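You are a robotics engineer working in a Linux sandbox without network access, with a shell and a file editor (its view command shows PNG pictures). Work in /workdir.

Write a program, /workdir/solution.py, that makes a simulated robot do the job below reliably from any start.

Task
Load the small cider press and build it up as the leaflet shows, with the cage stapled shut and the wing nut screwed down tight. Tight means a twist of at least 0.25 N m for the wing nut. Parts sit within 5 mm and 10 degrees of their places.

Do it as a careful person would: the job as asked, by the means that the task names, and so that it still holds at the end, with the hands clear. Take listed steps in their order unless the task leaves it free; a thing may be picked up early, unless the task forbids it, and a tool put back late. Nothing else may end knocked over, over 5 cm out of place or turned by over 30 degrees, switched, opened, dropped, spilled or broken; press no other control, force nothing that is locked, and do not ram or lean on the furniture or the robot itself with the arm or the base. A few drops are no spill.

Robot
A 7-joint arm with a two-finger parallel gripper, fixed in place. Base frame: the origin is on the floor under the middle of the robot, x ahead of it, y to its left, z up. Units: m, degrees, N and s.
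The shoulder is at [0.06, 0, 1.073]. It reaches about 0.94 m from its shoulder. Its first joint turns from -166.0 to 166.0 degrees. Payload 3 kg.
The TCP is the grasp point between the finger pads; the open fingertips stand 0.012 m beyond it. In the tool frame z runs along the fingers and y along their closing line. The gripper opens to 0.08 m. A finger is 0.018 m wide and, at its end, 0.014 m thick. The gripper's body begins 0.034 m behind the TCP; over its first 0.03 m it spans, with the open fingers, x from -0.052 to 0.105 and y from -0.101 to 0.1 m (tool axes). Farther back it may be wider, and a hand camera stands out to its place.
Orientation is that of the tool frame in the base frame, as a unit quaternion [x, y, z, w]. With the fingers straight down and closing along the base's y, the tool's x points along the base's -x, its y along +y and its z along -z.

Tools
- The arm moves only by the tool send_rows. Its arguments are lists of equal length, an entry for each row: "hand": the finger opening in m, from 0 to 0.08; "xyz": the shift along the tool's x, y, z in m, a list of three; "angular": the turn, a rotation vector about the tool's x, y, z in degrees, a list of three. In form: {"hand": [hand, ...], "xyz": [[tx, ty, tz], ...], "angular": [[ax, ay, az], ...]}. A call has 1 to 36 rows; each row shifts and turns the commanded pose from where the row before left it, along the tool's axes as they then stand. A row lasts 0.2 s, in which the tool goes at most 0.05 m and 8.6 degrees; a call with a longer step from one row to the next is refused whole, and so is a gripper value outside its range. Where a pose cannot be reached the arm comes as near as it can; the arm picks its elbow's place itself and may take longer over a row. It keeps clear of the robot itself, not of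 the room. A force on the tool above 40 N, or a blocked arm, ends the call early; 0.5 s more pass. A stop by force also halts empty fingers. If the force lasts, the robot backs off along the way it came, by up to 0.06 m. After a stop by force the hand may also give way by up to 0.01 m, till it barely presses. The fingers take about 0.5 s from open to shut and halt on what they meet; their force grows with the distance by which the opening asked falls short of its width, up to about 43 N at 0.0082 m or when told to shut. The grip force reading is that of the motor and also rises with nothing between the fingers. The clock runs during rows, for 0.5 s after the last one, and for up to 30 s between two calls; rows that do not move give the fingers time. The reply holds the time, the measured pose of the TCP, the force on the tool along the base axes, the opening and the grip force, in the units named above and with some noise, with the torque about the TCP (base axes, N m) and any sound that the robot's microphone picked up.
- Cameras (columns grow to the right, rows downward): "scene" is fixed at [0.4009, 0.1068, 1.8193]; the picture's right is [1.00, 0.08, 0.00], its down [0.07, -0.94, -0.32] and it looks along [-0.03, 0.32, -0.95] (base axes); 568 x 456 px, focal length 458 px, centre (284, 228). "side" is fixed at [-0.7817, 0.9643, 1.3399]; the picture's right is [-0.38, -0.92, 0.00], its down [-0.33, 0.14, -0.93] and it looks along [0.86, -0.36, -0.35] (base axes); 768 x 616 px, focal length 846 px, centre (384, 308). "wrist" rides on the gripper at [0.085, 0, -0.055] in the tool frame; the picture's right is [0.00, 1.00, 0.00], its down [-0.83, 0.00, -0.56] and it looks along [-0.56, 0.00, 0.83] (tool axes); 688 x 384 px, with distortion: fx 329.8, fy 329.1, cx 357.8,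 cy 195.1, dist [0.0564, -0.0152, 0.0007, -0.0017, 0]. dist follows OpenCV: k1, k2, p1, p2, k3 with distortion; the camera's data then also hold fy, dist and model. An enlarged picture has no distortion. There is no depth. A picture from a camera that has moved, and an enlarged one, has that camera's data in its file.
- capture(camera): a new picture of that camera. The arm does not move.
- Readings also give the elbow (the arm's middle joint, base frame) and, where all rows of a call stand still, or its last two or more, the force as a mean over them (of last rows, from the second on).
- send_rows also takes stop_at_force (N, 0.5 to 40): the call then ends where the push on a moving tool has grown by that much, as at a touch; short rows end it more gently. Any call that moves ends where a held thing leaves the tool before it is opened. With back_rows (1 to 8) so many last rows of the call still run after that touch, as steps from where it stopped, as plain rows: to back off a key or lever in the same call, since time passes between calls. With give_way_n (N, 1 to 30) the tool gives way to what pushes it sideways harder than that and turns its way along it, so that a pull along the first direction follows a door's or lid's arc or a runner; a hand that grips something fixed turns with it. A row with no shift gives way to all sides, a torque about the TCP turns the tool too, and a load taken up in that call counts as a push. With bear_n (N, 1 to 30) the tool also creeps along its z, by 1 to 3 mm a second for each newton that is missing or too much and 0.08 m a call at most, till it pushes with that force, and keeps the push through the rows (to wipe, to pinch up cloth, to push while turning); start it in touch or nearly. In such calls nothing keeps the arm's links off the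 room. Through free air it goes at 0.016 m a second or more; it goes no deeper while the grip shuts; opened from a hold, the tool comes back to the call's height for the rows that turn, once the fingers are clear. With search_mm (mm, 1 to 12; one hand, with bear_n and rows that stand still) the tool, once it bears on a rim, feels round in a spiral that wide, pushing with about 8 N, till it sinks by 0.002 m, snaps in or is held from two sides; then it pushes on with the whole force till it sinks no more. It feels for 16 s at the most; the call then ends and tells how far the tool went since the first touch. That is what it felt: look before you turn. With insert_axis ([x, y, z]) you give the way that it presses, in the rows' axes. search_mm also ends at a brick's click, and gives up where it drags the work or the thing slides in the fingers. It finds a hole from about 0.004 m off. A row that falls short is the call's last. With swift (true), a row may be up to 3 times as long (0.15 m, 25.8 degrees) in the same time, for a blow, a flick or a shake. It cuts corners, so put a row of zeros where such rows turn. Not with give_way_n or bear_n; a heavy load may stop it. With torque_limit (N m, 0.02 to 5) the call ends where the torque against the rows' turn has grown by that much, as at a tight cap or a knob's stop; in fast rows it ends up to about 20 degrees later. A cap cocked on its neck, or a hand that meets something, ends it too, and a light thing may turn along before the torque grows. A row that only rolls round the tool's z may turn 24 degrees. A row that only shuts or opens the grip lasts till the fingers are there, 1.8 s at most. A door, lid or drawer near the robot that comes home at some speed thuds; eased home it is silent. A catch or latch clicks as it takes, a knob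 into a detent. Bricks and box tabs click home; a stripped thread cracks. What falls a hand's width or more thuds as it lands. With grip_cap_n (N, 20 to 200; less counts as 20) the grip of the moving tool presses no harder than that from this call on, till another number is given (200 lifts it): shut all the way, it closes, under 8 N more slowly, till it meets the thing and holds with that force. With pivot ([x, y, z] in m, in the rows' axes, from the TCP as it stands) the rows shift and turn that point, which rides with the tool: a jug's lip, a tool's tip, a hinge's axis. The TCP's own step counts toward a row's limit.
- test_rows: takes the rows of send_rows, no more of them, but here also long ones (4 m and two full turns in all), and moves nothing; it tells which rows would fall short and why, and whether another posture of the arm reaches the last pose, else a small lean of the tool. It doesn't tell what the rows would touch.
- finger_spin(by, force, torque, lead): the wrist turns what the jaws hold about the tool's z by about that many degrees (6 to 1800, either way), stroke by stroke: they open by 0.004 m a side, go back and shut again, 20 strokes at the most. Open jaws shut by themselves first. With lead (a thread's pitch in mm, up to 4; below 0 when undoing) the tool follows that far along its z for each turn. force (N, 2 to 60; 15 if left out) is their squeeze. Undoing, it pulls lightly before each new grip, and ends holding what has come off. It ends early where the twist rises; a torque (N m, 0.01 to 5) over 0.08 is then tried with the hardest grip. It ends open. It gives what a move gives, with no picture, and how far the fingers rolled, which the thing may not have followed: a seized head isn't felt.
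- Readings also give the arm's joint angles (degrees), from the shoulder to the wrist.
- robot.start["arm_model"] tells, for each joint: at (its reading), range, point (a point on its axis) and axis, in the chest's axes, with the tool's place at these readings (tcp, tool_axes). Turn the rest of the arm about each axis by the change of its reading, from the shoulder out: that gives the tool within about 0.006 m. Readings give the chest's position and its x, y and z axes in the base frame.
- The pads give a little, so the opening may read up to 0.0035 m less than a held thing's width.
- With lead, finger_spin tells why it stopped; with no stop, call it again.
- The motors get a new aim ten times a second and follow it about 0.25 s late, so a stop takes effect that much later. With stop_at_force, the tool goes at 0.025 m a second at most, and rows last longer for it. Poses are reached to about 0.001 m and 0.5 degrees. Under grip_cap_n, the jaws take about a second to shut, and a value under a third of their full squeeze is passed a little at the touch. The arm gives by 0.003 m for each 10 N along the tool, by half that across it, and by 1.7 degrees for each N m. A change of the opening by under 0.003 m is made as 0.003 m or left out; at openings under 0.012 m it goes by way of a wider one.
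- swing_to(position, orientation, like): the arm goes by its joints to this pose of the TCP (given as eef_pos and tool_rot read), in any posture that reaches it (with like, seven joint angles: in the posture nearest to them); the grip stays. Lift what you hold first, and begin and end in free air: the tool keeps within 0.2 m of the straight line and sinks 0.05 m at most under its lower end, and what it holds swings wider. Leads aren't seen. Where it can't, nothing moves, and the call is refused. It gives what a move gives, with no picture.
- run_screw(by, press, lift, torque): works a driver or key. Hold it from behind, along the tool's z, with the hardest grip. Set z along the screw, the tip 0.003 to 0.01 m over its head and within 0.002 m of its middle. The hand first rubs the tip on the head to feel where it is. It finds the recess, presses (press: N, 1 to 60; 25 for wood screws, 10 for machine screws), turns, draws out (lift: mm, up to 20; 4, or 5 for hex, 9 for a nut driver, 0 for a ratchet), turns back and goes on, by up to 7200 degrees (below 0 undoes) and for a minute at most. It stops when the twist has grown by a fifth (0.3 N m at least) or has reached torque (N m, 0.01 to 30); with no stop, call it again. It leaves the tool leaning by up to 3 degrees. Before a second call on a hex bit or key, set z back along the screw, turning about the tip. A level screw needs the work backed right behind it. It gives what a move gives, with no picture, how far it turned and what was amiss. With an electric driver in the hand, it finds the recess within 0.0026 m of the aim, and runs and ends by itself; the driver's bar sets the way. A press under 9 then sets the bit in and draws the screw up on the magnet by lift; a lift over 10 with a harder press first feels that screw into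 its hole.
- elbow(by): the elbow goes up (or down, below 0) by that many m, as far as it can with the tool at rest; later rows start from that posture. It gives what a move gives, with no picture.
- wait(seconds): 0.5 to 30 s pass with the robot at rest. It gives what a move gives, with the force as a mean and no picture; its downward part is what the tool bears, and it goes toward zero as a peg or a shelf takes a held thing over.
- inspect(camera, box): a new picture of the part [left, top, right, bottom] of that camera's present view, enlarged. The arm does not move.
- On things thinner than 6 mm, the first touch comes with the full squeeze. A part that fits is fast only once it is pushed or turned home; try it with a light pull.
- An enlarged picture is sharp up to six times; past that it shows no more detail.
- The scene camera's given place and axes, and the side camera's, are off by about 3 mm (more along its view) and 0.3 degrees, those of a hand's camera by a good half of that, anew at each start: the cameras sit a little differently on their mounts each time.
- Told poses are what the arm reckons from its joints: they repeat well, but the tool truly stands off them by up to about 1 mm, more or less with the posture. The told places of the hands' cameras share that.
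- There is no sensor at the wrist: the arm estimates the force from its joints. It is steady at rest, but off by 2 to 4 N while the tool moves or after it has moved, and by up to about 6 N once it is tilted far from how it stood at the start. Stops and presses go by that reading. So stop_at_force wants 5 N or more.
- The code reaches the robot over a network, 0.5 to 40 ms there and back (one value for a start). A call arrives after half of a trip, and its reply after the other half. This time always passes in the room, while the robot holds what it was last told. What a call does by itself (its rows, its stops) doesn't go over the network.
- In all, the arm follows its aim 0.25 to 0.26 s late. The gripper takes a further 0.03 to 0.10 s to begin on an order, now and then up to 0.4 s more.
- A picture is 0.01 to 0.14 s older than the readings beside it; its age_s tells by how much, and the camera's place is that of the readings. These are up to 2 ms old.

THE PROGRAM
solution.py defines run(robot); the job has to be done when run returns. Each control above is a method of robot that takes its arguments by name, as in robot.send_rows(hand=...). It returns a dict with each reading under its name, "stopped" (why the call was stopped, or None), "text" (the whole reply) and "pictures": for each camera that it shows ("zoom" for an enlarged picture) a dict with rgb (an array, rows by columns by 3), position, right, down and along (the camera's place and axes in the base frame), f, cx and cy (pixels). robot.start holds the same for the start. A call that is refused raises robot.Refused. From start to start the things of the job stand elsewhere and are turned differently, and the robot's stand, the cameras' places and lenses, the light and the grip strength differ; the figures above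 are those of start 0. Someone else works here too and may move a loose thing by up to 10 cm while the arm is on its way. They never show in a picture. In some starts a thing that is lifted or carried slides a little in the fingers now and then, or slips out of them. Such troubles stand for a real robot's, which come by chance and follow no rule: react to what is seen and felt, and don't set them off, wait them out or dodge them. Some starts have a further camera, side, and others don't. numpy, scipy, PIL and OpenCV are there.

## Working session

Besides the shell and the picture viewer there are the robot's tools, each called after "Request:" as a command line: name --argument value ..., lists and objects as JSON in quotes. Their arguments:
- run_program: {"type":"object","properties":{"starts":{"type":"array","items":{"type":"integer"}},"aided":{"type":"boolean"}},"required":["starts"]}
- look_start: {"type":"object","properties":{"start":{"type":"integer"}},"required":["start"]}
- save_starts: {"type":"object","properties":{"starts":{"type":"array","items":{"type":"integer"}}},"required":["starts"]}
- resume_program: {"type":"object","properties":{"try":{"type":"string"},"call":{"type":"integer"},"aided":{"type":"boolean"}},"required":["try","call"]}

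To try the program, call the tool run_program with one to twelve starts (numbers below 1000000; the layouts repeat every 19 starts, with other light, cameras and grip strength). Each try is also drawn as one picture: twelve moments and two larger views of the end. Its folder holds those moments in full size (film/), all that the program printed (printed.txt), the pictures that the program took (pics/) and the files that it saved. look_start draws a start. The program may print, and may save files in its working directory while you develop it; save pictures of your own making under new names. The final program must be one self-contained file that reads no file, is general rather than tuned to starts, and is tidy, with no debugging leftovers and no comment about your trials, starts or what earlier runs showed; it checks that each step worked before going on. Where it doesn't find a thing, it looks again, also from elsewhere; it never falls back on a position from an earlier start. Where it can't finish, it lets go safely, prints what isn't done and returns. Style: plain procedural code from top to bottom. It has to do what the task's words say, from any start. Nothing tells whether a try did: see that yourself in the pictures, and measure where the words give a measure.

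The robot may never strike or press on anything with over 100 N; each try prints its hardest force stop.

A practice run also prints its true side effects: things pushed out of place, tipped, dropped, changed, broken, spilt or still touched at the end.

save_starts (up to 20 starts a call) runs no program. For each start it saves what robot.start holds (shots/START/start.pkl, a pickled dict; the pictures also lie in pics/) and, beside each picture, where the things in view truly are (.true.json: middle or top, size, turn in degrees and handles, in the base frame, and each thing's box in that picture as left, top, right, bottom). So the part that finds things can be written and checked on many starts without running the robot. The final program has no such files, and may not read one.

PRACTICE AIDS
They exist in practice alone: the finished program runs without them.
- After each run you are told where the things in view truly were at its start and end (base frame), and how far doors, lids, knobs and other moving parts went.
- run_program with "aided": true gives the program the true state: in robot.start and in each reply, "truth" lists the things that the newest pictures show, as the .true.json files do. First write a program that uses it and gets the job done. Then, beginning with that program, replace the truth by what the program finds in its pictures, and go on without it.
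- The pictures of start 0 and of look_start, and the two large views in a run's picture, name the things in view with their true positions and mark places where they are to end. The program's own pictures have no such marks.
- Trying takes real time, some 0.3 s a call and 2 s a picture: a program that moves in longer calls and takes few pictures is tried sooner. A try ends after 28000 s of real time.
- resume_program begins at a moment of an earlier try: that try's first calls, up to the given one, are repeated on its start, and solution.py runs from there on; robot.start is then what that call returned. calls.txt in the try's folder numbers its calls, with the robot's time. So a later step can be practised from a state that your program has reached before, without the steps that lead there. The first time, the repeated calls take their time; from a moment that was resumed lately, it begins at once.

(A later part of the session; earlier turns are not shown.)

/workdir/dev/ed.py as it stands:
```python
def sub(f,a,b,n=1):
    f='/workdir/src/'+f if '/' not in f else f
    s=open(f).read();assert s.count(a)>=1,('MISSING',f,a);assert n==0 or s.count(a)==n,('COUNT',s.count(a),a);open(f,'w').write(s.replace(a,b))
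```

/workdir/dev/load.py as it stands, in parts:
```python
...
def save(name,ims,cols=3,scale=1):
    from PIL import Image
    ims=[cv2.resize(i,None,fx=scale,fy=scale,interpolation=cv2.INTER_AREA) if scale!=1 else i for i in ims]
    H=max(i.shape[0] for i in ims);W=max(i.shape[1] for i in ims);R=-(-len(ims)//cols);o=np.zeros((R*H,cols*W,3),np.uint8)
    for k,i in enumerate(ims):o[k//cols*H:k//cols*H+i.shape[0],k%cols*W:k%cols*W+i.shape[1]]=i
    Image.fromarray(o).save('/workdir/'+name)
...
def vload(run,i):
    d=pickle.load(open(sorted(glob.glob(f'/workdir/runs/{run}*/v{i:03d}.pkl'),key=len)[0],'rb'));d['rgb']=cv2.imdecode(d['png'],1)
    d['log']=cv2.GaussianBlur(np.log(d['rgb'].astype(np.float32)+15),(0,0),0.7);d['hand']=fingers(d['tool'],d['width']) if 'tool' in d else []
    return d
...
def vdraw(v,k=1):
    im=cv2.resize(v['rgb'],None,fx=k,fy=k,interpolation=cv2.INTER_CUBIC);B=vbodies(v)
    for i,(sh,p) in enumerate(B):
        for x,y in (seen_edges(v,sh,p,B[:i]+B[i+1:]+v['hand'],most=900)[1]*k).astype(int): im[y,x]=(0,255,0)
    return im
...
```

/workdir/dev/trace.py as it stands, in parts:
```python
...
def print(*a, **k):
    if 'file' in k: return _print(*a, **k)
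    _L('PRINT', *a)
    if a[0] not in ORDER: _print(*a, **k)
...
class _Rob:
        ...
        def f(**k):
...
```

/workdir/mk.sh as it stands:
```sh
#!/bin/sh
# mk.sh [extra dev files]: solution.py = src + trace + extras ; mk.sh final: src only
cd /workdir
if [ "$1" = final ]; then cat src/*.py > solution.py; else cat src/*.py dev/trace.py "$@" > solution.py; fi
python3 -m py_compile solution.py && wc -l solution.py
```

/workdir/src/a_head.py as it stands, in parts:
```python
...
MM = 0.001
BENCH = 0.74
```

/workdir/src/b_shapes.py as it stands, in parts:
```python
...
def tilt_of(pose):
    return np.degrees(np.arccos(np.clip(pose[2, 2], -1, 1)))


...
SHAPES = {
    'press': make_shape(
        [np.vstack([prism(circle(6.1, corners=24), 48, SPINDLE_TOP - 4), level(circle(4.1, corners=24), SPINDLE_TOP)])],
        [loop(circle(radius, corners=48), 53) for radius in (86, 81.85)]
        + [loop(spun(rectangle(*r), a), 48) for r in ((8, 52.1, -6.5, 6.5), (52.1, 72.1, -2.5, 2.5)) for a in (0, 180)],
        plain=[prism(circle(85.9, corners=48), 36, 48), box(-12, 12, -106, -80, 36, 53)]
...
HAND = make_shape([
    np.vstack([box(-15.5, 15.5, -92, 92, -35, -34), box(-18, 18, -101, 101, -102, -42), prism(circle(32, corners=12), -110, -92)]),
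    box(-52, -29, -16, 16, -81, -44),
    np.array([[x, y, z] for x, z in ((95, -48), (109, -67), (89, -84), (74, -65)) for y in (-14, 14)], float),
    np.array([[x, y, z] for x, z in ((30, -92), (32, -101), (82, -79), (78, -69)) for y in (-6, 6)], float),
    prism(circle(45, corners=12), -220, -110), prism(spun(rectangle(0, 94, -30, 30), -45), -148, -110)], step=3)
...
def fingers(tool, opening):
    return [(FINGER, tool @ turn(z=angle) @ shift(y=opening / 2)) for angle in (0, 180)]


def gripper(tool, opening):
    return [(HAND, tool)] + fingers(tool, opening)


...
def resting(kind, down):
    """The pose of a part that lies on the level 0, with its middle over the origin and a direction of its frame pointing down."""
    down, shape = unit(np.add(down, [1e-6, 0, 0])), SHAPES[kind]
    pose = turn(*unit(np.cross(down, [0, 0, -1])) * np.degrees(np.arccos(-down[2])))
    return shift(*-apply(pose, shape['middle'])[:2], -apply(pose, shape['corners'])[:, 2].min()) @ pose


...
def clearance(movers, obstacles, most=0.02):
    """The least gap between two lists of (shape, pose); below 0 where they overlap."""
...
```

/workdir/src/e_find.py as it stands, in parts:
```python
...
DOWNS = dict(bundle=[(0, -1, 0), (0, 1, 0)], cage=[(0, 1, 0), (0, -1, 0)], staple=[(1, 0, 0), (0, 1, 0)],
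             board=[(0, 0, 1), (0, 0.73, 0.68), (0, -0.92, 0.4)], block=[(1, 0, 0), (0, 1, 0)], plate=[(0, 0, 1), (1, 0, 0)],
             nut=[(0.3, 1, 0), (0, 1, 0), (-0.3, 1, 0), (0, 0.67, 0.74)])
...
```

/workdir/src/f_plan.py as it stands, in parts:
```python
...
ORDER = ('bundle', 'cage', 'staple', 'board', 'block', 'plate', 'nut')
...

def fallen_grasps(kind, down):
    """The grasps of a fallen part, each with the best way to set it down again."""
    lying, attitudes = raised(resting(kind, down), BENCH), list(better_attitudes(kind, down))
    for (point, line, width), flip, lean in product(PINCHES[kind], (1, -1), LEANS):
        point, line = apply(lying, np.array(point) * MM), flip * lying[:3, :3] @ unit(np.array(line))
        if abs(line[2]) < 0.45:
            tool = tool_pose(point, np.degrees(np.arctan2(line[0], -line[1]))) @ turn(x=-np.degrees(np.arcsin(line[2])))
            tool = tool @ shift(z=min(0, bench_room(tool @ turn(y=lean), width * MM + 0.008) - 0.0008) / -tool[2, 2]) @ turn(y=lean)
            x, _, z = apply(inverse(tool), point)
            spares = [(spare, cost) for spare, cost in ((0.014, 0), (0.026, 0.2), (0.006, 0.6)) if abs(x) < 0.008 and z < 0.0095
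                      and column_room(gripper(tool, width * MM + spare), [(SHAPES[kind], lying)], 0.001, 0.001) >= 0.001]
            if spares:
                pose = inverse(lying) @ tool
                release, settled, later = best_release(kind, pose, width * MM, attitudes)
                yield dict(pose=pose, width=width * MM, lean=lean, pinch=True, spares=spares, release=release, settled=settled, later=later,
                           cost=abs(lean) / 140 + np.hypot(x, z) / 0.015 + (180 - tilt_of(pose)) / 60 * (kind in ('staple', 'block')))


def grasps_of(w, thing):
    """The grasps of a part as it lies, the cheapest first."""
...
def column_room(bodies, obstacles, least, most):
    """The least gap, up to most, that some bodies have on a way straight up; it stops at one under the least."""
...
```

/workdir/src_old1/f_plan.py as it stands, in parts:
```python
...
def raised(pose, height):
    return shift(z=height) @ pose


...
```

```bash
cd /workdir && export OMP_NUM_THREADS=1 OPENBLAS_NUM_THREADS=1 && sed -n 60,203p src/b_shapes.py && cat > /tmp/s.py <<'E'
exec(open('/workdir/dev/load.py').read())
np.set_printoptions(precision=2,suppress=True)
ims=[]
for i in (32,33,41,42):
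    v=vload('050_start58',i); ims.append(vdraw(v))
save('a.png',ims,2,1)
E
python3 /tmp/s.py; grep -n "== pick cage" runs/050_start62/log.txt runs/034*/log.txt | cut -c1-150
```

```text
    return np.c_[x + radius * np.cos(angles), y + radius * np.sin(angles)]


def rectangle(x0, x1, y0, y1):
    return np.array([[x0, y0], [x1, y0], [x1, y1], [x0, y1]], float)


def half_moon(radius, flat):
    first = np.arcsin(flat / radius)
    angles = np.linspace(first, np.pi - first, 17)
    return radius * np.c_[np.cos(angles), np.sin(angles)]


def spun(outline, angle):
    return outline @ turn(z=angle)[:2, :2].T


def level(outline, z):
    return np.c_[outline, np.full(len(outline), z)]


def prism(outline, z0, z1):
    return np.vstack([level(outline, z0), level(outline, z1)])


def box(x0, x1, y0, y1, z0, z1):
    return prism(rectangle(x0, x1, y0, y1), z0, z1)


def loop(outline, z):
    """A closed line drawn on a level face."""
    return level(np.vstack([outline, outline[:1]]), z)


def make_shape(solids, lines=(), hoops=(), plain=(), step=1.5, crease=35):
    """Face planes and edge samples of the convex hulls of some point sets.

    An edge between faces that meet at less than the crease angle shows only
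    as an outline. Lines are edges drawn on faces that look up, and hoops are
    edges drawn on faces that look away from the z axis. Plain solids show no edges.
    """
    edges, planes = [], []
    solids, shown = [*solids, *plain], len(solids)
    for number, points in enumerate(solids):
        hull = ConvexHull(points * MM)
        normals = hull.equations[:, :3]
        planes.append(np.unique(hull.equations.round(6), axis=0))
        for i, (corners, neighbours) in enumerate(zip(hull.simplices, hull.neighbors)):
            for k, j in enumerate(neighbours):
                bend = normals[i] @ normals[j]
                if i < j and bend < 0.99995 and number < shown:
                    a, b = hull.points[np.delete(corners, k)]
                    edges.append((a, b, normals[i], normals[j], bend < np.cos(np.radians(crease))))
    up = np.array([0.0, 0.0, 1.0])
    for line in lines:
        edges += [(a * MM, b * MM, up, -up, True) for a, b in zip(line[:-1], line[1:])]
    for line in hoops:
        edges += [(a * MM, b * MM, *[unit((a + b) * [1, 1, 0])] * 2, True) for a, b in zip(line[:-1], line[1:])]
    a, b, left, right, sharp = map(np.array, zip(*edges))
    counts = np.maximum(1, np.round(np.linalg.norm(b - a, axis=1) / (step * MM))).astype(int)
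    edge = np.repeat(np.arange(len(edges)), counts)
    share = np.concatenate([(np.arange(n) + 0.5) / n for n in counts])
    points = a[edge] + share[:, None] * (b - a)[edge]
    corners = np.vstack(solids) * MM
    cells = np.unique((points / (3 * MM)).round(), axis=0, return_index=True)[1]
    low, high = corners.min(0), corners.max(0)
    return dict(points=points, along=unit(b - a)[edge], left=left[edge], right=right[edge], sharp=sharp[edge],
                solids=[s * MM for s in solids], corners=corners, probes=np.vstack([corners, points[cells]]),
                planes=np.vstack(planes), first=np.cumsum([0] + [len(p) for p in planes[:-1]]),
                low=low, high=high, middle=(low + high) / 2, radius=np.linalg.norm(high - low) / 2)


def rounded(x0, x1, y0, y1, z0, z1, r):
    """A box with its edges rounded off."""
    sets = [(r, r, 0), (r, 0, r), (0, r, r), (r, 0.3 * r, 0.3 * r), (0.3 * r, r, 0.3 * r), (0.3 * r, 0.3 * r, r)]
    return np.vstack([box(x0 + a, x1 - a, y0 + b, y1 - b, z0 + c, z1 - c) for a, b, c in sets])


def bundle_layer(inset, z):
    tips = np.array([[50.5 - inset, 8.9 + inset], [47 - inset, 8 + inset]])
    return level(np.vstack([half_moon(54 - inset, 12.5 + inset / 2), tips, tips * [-1, 1]]), z)


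FLOOR, SPINDLE_TOP = 44, 201
SLAT_ANGLES = 19.2 * np.arange(-4, 5)
EYE_X, EYE_Y, EYE_TOP = 76, 10, 85
LEG_LENGTH = 21
UPRIGHT = (0, 0, -1)

SHAPES = {
    'press': make_shape(
        [np.vstack([prism(circle(6.1, corners=24), 48, SPINDLE_TOP - 4), level(circle(4.1, corners=24), SPINDLE_TOP)])],
        [loop(circle(radius, corners=48), 53) for radius in (86, 81.85)]
        + [loop(spun(rectangle(*r), a), 48) for r in ((8, 52.1, -6.5, 6.5), (52.1, 72.1, -2.5, 2.5)) for a in (0, 180)],
        plain=[prism(circle(85.9, corners=48), 36, 48), box(-12, 12, -106, -80, 36, 53)]
        + [prism(spun(rectangle(81, 84.3, -17, 17), a), 48, 52.9) for a in np.arange(0, 360, 22.5)]
        + [np.vstack([level(spun(rectangle(66, 96, -10, 10), a), 0), level(spun(rectangle(66, 78, -10, 10), a), 36)]) for a in (-30, 90, 210)]),
    'leaflet': make_shape([np.array([[x, y, z] for x in (-209, 209) for y, z in ((0, 0), (0, 4), (135, 270), (190, 0))], float)],
                          step=4),
    'bundle': make_shape(
        [np.vstack([bundle_layer(*layer) for layer in ((5, 0), (1.5, 1.5), (0, 5), (0, 57), (1.5, 60.5), (5, 62))])],
        [level(np.array([[x, 12], [x, 47]]), 62) for x in (-18, 18)], crease=60),
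    'cage': make_shape(
        [prism(spun(np.array([[-8.9, 57], [8.9, 57], [9.7, 64.3], [-9.7, 64.3]]), a), 0, 92) for a in SLAT_ANGLES]
        + [prism(circle(7.2, x, EYE_Y, 20), 72.3, EYE_TOP) for x in (-EYE_X, EYE_X)],
        [loop(circle(3.6, x, EYE_Y, 16), EYE_TOP) for x in (-EYE_X, EYE_X)],
        [level(half_moon(65.5, 5), z) for z in (11.5, 24.5, 72.5)]),
    'staple': make_shape(
        [rounded(-5, 5, -14, 14, 0, 24, 2.5)]
        + [np.vstack([prism(circle(2.4, 0, y, 12), 4 - LEG_LENGTH, 0), level(circle(0.7, 0, y, 12), -LEG_LENGTH)])
           for y in (-EYE_Y, EYE_Y)], step=0.8, crease=60),
    'holder': make_shape([box(-22, 22, -55, 55, 0, 26)]),
    'board': make_shape(
        [prism(half_moon(55, 7), 0, 12), box(-39, 39, 18, 32, 12, 32)]
        + [box(x0, x1, 18, 32, 32, 36.5) for x0, x1 in ((-39, -30.3), (-8, 8), (30.3, 39))]),
    'block': make_shape([box(-9, 9, -48, 48, 0, 20)]),
    'plate': make_shape([prism(circle(28), 0, 8), prism(circle(14), 8, 21)], [loop(circle(6.7), 21)], step=1),
    'nut': make_shape([prism(circle(13), 0, 20), rounded(11, 29, -4, 4, 7.5, 30, 3), rounded(-29, -11, -4, 4, 7.5, 30, 3)],
                      [loop(circle(6.3), 20)], step=1, crease=60),
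}

# The gripper in the tool frame: body, the box and the camera on it, and the last link. A finger is given at no opening.
HAND = make_shape([
    np.vstack([box(-15.5, 15.5, -92, 92, -35, -34), box(-18, 18, -101, 101, -102, -42), prism(circle(32, corners=12), -110, -92)]),
    box(-52, -29, -16, 16, -81, -44),
    np.array([[x, y, z] for x, z in ((95, -48), (109, -67), (89, -84), (74, -65)) for y in (-14, 14)], float),
    np.array([[x, y, z] for x, z in ((30, -92), (32, -101), (82, -79), (78, -69)) for y in (-6, 6)], float),
    prism(circle(45, corners=12), -220, -110), prism(spun(rectangle(0, 94, -30, 30), -45), -148, -110)], step=3)
FINGER = make_shape([
    np.vstack([box(-9, 9, 0, 14.5, -5.5, 9.7), box(-6.7, 6.7, 0, 14.5, 0, 12)]),
    np.vstack([box(-9, 9, 7, 14.5, -6, -5.5), box(-10.3, 10.3, 10, 25.5, -34, -22)])])


def fingers(tool, opening):
    return [(FINGER, tool @ turn(z=angle) @ shift(y=opening / 2)) for angle in (0, 180)]


def gripper(tool, opening):
    return [(HAND, tool)] + fingers(tool, opening)


def body(thing):
    return SHAPES[thing['kind']], thing['pose']

runs/050_start62/log.txt:60:[68 139s] == pick cage [0.074, 0.589, 0.786] at [ 0. 61. 86.] lean 52 skew (0, 0) cost 0.8 aside [0. 0. 0.] t 103.0
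runs/050_start62/log.txt:82:[85 177s] == pick cage [0.422, 0.592, 0.786] at [52. 33. 86.] lean 60 skew (0, 0) cost 2.6 aside [0. 0. 0.] t 131.9
runs/050_start62/log.txt:107:[106 225s] == pick cage [0.12, 0.709, 0.771] at [-60.  14.  38.] lean -17 skew (0, 0) cost 1.6 aside [0. 0. 0.] t 167.9
runs/050_start62/log.txt:135:[136 287s] == pick cage [0.033, 0.59, 0.786] at [ 0. 61. 86.] lean 45 skew (0, 0) cost 2.7 aside [0. 0. 0.] t 217.1
runs/034_start24/log.txt:5:[79 15s] == pick cage [0.422, 0.592, 0.786] at [52. 33. 86.] lean 60 skew (0, 0) cost 2.7 aside [0. 0. 0.] t 128.8
runs/034_start24/log.txt:32:[100 57s] == pick cage [0.074, 0.663, 0.771] at [-60.  14.  38.] lean -38 skew (0, 0) cost 1.4 aside [0. 0. 0.] t 168.4
runs/034_start24/log.txt:46:[116 94s] == pick cage [0.075, 0.661, 0.771] at [-60.  14.  38.] lean -31 skew (0, 0) cost 1.5 aside [0. 0. 0.] t 202.9
runs/034_start24/log.txt:51:[120 101s] == pick cage [0.085, 0.674, 0.771] at [-60.  14.  38.] lean -31 skew (0, 0) cost 1.5 aside [0. 0. 0.] t 208.1
runs/034_start24/log.txt:75:[143 145s] == pick cage [0.036, 0.597, 0.786] at [ 0. 61. 86.] lean 45 skew (0, 0) cost 2.1 aside [0. 0. 0.] t 244.4
```

View /workdir/a.png

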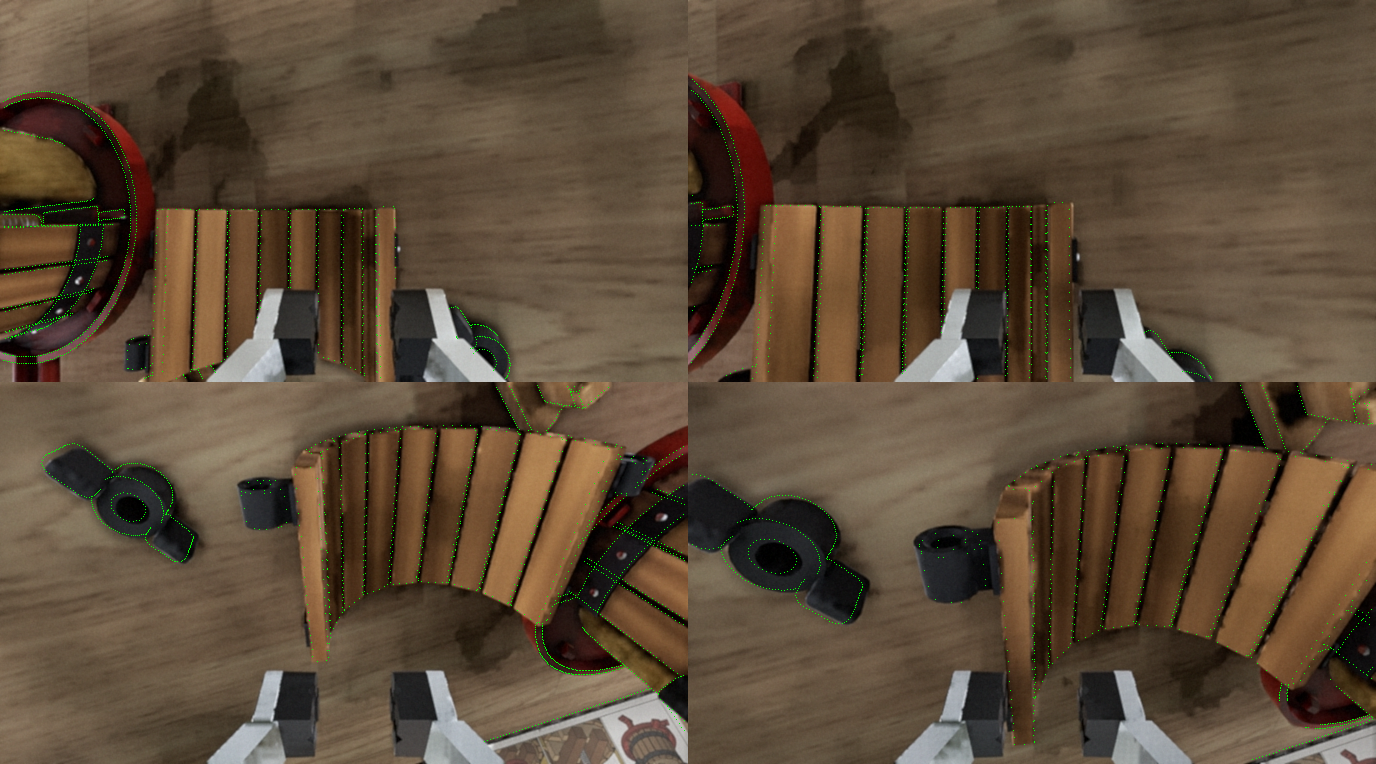

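```bash
cd /workdir && export OMP_NUM_THREADS=1 OPENBLAS_NUM_THREADS=1 && python3 - <<'E'
import sys; sys.path.insert(0,'dev')
from ed import sub
sub('f_plan.py',"""            spares = [(spare, cost) for spare, cost in ((0.014, 0), (0.026, 0.2), (0.006, 0.6)) if abs(x) < 0.008 and z < 0.0095
                      and column_room(gripper(tool, width * MM + spare), [(SHAPES[kind], lying)], 0.001, 0.001) >= 0.001]
            if spares:
""","""            spares = spare_openings(tool, width * MM, (SHAPES[kind], lying)) if abs(x) < 0.008 and z < 0.0095 else []
            if spares:
""")
sub('f_plan.py',"""def fallen_grasps(kind, down):""","""def spare_openings(tool, width, part):
    \"\"\"The (spare opening, cost) with which tilted fingers can come straight down round a part, the cheapest first.\"\"\"
    found = []
    for spare, cost in ((0.014, 0), (0.026, 0.2), (0.006, 0.2)):
        room = column_room(gripper(tool, width + spare), [part], 0.001, 0.006)
        if room >= 0.001:
            found.append((spare, cost + (0.006 - room) / 0.006))
    return sorted(found, key=lambda f: f[1])


def fallen_grasps(kind, down):""")
E
cat > /tmp/s.py <<'E'
exec(open('/workdir/dev/load.py').read())
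import time
np.set_printoptions(precision=2,suppress=True)
for kind in ORDER:
  for d in DOWNS[kind]:
    t0=time.time(); w=dict(grasps={}); G=grasps_of(w,dict(kind=kind,pose=raised(resting(kind,d),BENCH)))
    G=sorted(G,key=lambda g:g['cost']+g['later'])
    print(kind,d,len(G),round(time.time()-t0,1),[((g['pose'][:3,3]/MM).round().tolist(),g['lean'],round(g['cost']+g['later'],1),[(a,round(float(b),1)) for a,b in g['spares']]) for g in G[:1]])
E
python3 /tmp/s.py | sed 's/np.float64//g'
```

```text
bundle (0, -1, 0) 116 0.9 [([-33.0, 33.0, 31.0], 52, (0.6), [(0.014, 0.0), (0.026, 0.2), (0.006, 0.8)])]
bundle (0, 1, 0) 116 0.9 [([-33.0, 19.0, 31.0], 52, (0.4), [(0.014, 0.0), (0.026, 0.2), (0.006, 0.8)])]
cage (0, 1, 0) 124 1.2 [([-60.0, 14.0, 38.0], -38, (1.0), [(0.014, 0.6), (0.026, 0.8)])]
cage (0, -1, 0) 23 0.6 [([79.0, 16.0, 79.0], 0, (2.4), [(0.014, 0.7), (0.026, 0.9), (0.006, 0.9)])]
staple (1, 0, 0) 18 0.1 [([-10.0, -0.0, 15.0], 45, (11.7), [(0.014, 0.0), (0.026, 0.2), (0.006, 0.7)])]
staple (0, 1, 0) 22 0.2 [([0.0, -1.0, 18.0], 45, (11.4), [(0.014, 0.0), (0.026, 0.2), (0.006, 0.7)])]
board (0, 0, 1) 76 0.5 [([-15.0, 30.0, 6.0], 9, (3.6), [(0.014, 0.1), (0.026, 0.2), (0.006, 0.9)])]
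board (0, 0.73, 0.68) 6 0.1 [([-0.0, 33.0, 15.0], -9, (7.6), [(0.014, 0.6), (0.026, 0.8), (0.006, 0.8)])]
board (0, -0.92, 0.4) 30 0.2 [([-0.0, 49.0, 6.0], 0, (2.2), [(0.026, 0.4)])]
block (1, 0, 0) 80 0.5 [([-6.0, 39.0, 10.0], 45, (4.3), [(0.014, 0.0), (0.026, 0.2), (0.006, 0.7)])]
block (0, 1, 0) 137 0.7 [([0.0, -39.0, 20.0], 60, (1.2), [(0.014, 0.0), (0.026, 0.2), (0.006, 0.7)])]
plate (0, 0, 1) 156 0.9 [([0.0, 0.0, 4.0], -31, (5.8), [(0.014, 0.0), (0.026, 0.2), (0.006, 0.7)])]
plate (1, 0, 0) 28 0.3 [([0.0, 0.0, 4.0], 52, (1.4), [(0.014, 0.0), (0.026, 0.2), (0.006, 0.7)])]
nut (0.3, 1, 0) 31 0.3 [([-1.0, -6.0, 19.0], 45, (1.4), [(0.014, 0.0), (0.026, 0.2), (0.006, 0.6)])]
nut (0, 1, 0) 46 0.4 [([0.0, -2.0, 19.0], 45, (1.2), [(0.014, 0.0), (0.026, 0.2), (0.006, 0.7)])]
nut (-0.3, 1, 0) 31 0.3 [([1.0, -6.0, 19.0], 45, (1.4), [(0.014, 0.0), (0.026, 0.2), (0.006, 0.6)])]
nut (0, 0.67, 0.74) 22 0.2 [([0.0, -4.0, 15.0], 45, (3.4), [(0.014, 0.0), (0.026, 0.2), (0.006, 0.7)])]
```

```bash
cd /workdir && export OMP_NUM_THREADS=1 OPENBLAS_NUM_THREADS=1 && cat > /tmp/s.py <<'E'
exec(open('/workdir/dev/load.py').read())
np.set_printoptions(precision=2,suppress=True)
kind='cage';d=(0,1,0);lying=raised(resting(kind,d),BENCH)
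w=dict(grasps={}); G=grasps_of(w,dict(kind=kind,pose=lying))
G=sorted(G,key=lambda g:g['cost']+g['later'])
for g in [g for g in G if g['pose'][0,3]<0][:30]:
    tool=lying@g['pose'];P=[(SHAPES[kind],lying)]
    r=lambda B:round(min(clearance([(s,raised(p,h)) for s,p in B],P) for h in np.arange(0,.05,.002))/MM,1)
    print((g['pose'][:3,3]/MM).round(),g['lean'],round(g['cost'],1),round(g['later'],1),'hand',r([(HAND,tool)]),'fingers',[r(fingers(tool,g['width']+s)) for s in (.014,.02,.026)],'tilt',round(tilt_of(g['pose'])))
E
python3 /tmp/s.py
```

```text
[-60.  14.  38.] -38 0.3 0.8 hand 2.5 fingers [np.float64(2.0), np.float64(4.5), np.float64(7.0)] tilt 128
[-60.  14.  38.] 38 0.3 0.8 hand 2.5 fingers [np.float64(2.0), np.float64(4.5), np.float64(7.0)] tilt 128
[-60.  14.  38.] -31 0.2 1.0 hand 6.4 fingers [np.float64(2.0), np.float64(4.5), np.float64(7.0)] tilt 121
[-60.  14.  38.] 31 0.2 1.1 hand 5.7 fingers [np.float64(2.0), np.float64(4.5), np.float64(7.0)] tilt 121
[-60.  14.  52.] -24 0.2 1.2 hand 8.7 fingers [np.float64(2.0), np.float64(3.7), np.float64(5.2)] tilt 114
[-60.  14.  38.] -24 0.2 1.2 hand 10.0 fingers [np.float64(2.0), np.float64(4.5), np.float64(7.0)] tilt 114
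[-60.  14.  52.] 24 0.2 1.2 hand 8.7 fingers [np.float64(2.0), np.float64(3.7), np.float64(5.2)] tilt 114
[-60.  14.  38.] 24 0.2 1.3 hand 9.2 fingers [np.float64(2.0), np.float64(4.5), np.float64(7.0)] tilt 114
[-60.  14.  52.] -17 0.1 1.5 hand 11.4 fingers [np.float64(2.0), np.float64(4.5), np.float64(5.9)] tilt 107
[-60.  14.  38.] -17 0.1 1.5 hand 13.2 fingers [np.float64(2.0), np.float64(4.5), np.float64(7.0)] tilt 107
[-60.  14.  52.] 17 0.1 1.5 hand 11.4 fingers [np.float64(2.0), np.float64(4.5), np.float64(5.9)] tilt 107
[-60.  14.  38.] 17 0.1 1.5 hand 13.2 fingers [np.float64(2.0), np.float64(4.5), np.float64(7.0)] tilt 107
[-60.  14.  52.] 9 0.1 1.7 hand 14.8 fingers [np.float64(2.4), np.float64(4.5), np.float64(7.0)] tilt 99
[-60.  14.  52.] -9 0.1 1.7 hand 14.8 fingers [np.float64(2.4), np.float64(4.5), np.float64(7.0)] tilt 99
[-60.  14.  38.] -9 0.1 1.7 hand 16.4 fingers [np.float64(2.4), np.float64(4.5), np.float64(7.0)] tilt 99
[-60.  14.  52.] 0 0.0 2.1 hand 19.2 fingers [np.float64(2.4), np.float64(5.0), np.float64(7.0)] tilt 90
[-60.  14.  38.] 0 0.0 2.1 hand 19.2 fingers [np.float64(2.4), np.float64(5.0), np.float64(7.0)] tilt 90
[-79.  11.  79.] 0 0.0 2.1 hand 20.0 fingers [np.float64(4.1), np.float64(4.1), np.float64(4.1)] tilt 90
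[-79.  11.  79.] 0 0.0 2.1 hand 20.0 fingers [np.float64(4.1), np.float64(4.1), np.float64(4.1)] tilt 90
[-60.  14.  38.] 9 0.1 2.0 hand 16.4 fingers [np.float64(2.4), np.float64(4.5), np.float64(7.0)] tilt 99
[-79.  11.  79.] 9 0.1 2.1 hand 20.0 fingers [np.float64(3.2), np.float64(3.2), np.float64(3.2)] tilt 90
[-79.  11.  79.] -9 0.1 2.1 hand 20.0 fingers [np.float64(3.2), np.float64(3.2), np.float64(3.2)] tilt 90
[-79.  11.  79.] -9 0.1 2.1 hand 20.0 fingers [np.float64(3.0), np.float64(3.0), np.float64(3.0)] tilt 90
[-79.  11.  79.] 9 0.1 2.1 hand 20.0 fingers [np.float64(3.0), np.float64(3.0), np.float64(3.0)] tilt 90
[-79.  11.  79.] 17 0.1 2.1 hand 20.0 fingers [np.float64(2.3), np.float64(2.3), np.float64(2.3)] tilt 90
[-79.  11.  79.] -17 0.1 2.1 hand 20.0 fingers [np.float64(2.3), np.float64(2.3), np.float64(2.3)] tilt 90
[-79.  11.  79.] -24 0.2 2.1 hand 20.0 fingers [np.float64(1.7), np.float64(1.7), np.float64(1.7)] tilt 90
[-79.  11.  79.] 24 0.2 2.1 hand 20.0 fingers [np.float64(1.7), np.float64(1.7), np.float64(1.7)] tilt 90
[-79.  11.  79.] -17 0.1 2.1 hand 20.0 fingers [np.float64(2.0), np.float64(2.0), np.float64(2.0)] tilt 90
[-79.  11.  79.] 17 0.1 2.1 hand 20.0 fingers [np.float64(2.0), np.float64(2.0), np.float64(2.0)] tilt 90
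```

```bash
cd /workdir && export OMP_NUM_THREADS=1 OPENBLAS_NUM_THREADS=1 && python3 - <<'E'
import sys; sys.path.insert(0,'dev')
from ed import sub
sub('f_plan.py',"""    found = []
    for spare, cost in ((0.014, 0), (0.026, 0.2), (0.006, 0.2)):
        room = column_room(gripper(tool, width + spare), [part], 0.001, 0.006)
        if room >= 0.001:
            found.append((spare, cost + (0.006 - room) / 0.006))
""","""    found, hand_room = [], column_room([(HAND, tool)], [part], 0.001, 0.007)
    for spare, cost in ((0.014, 0), (0.026, 0.2), (0.006, 0.2)):
        room = column_room(fingers(tool, width + spare), [part], 0.001, 0.006)
        if min(room, hand_room) >= 0.001:
            found.append((spare, cost + (0.006 - room) / 0.006 + (0.007 - hand_room) / 0.004))
""")
E
cat > /tmp/s.py <<'E'
exec(open('/workdir/dev/load.py').read())
import time
np.set_printoptions(precision=2,suppress=True)
for kind in ORDER:
  for d in DOWNS[kind]:
    t0=time.time(); w=dict(grasps={}); G=grasps_of(w,dict(kind=kind,pose=raised(resting(kind,d),BENCH)))
    G=sorted(G,key=lambda g:g['cost']+g['later']+g['spares'][0][1])
    print(kind,d,len(G),[((g['pose'][:3,3]/MM).round().tolist(),g['lean'],round(g['cost']+g['later'],1),[(a,round(float(b),1)) for a,b in g['spares'][:1]]) for g in G[:1]])
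E
python3 /tmp/s.py | sed 's/np.float64//g'; ./mk.sh
```

```text
bundle (0, -1, 0) 116 [([-33.0, 33.0, 31.0], 52, (0.6), [(0.014, 0.0)])]
bundle (0, 1, 0) 116 [([-33.0, 19.0, 31.0], 52, (0.4), [(0.014, 0.0)])]
cage (0, 1, 0) 124 [([-60.0, 14.0, 38.0], -31, (1.2), [(0.026, 0.4)])]
cage (0, -1, 0) 23 [([-79.0, 17.0, 79.0], -9, (2.5), [(0.014, 0.2)])]
staple (1, 0, 0) 18 [([-10.0, -0.0, 15.0], 45, (11.7), [(0.014, 0.0)])]
staple (0, 1, 0) 22 [([0.0, -1.0, 18.0], 45, (11.4), [(0.014, 0.0)])]
board (0, 0, 1) 76 [([-15.0, 30.0, 6.0], 0, (3.6), [(0.014, 0.1)])]
board (0, 0.73, 0.68) 6 [([-0.0, 33.0, 15.0], -9, (7.6), [(0.014, 1.4)])]
board (0, -0.92, 0.4) 30 [([-0.0, 49.0, 6.0], 0, (2.2), [(0.026, 0.4)])]
block (1, 0, 0) 80 [([-6.0, 39.0, 10.0], 45, (4.3), [(0.014, 0.0)])]
block (0, 1, 0) 137 [([0.0, -39.0, 20.0], 60, (1.2), [(0.014, 0.0)])]
plate (0, 0, 1) 156 [([0.0, 0.0, 4.0], -31, (5.8), [(0.014, 0.0)])]
plate (1, 0, 0) 28 [([0.0, 0.0, 4.0], 52, (1.4), [(0.014, 0.0)])]
nut (0.3, 1, 0) 31 [([-1.0, -6.0, 19.0], 45, (1.4), [(0.014, 0.0)])]
nut (0, 1, 0) 46 [([0.0, -2.0, 19.0], 45, (1.2), [(0.014, 0.0)])]
nut (-0.3, 1, 0) 31 [([1.0, -6.0, 19.0], 45, (1.4), [(0.014, 0.0)])]
nut (0, 0.67, 0.74) 22 [([0.0, -4.0, 15.0], 45, (3.4), [(0.014, 0.0)])]
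2169 solution.py
```

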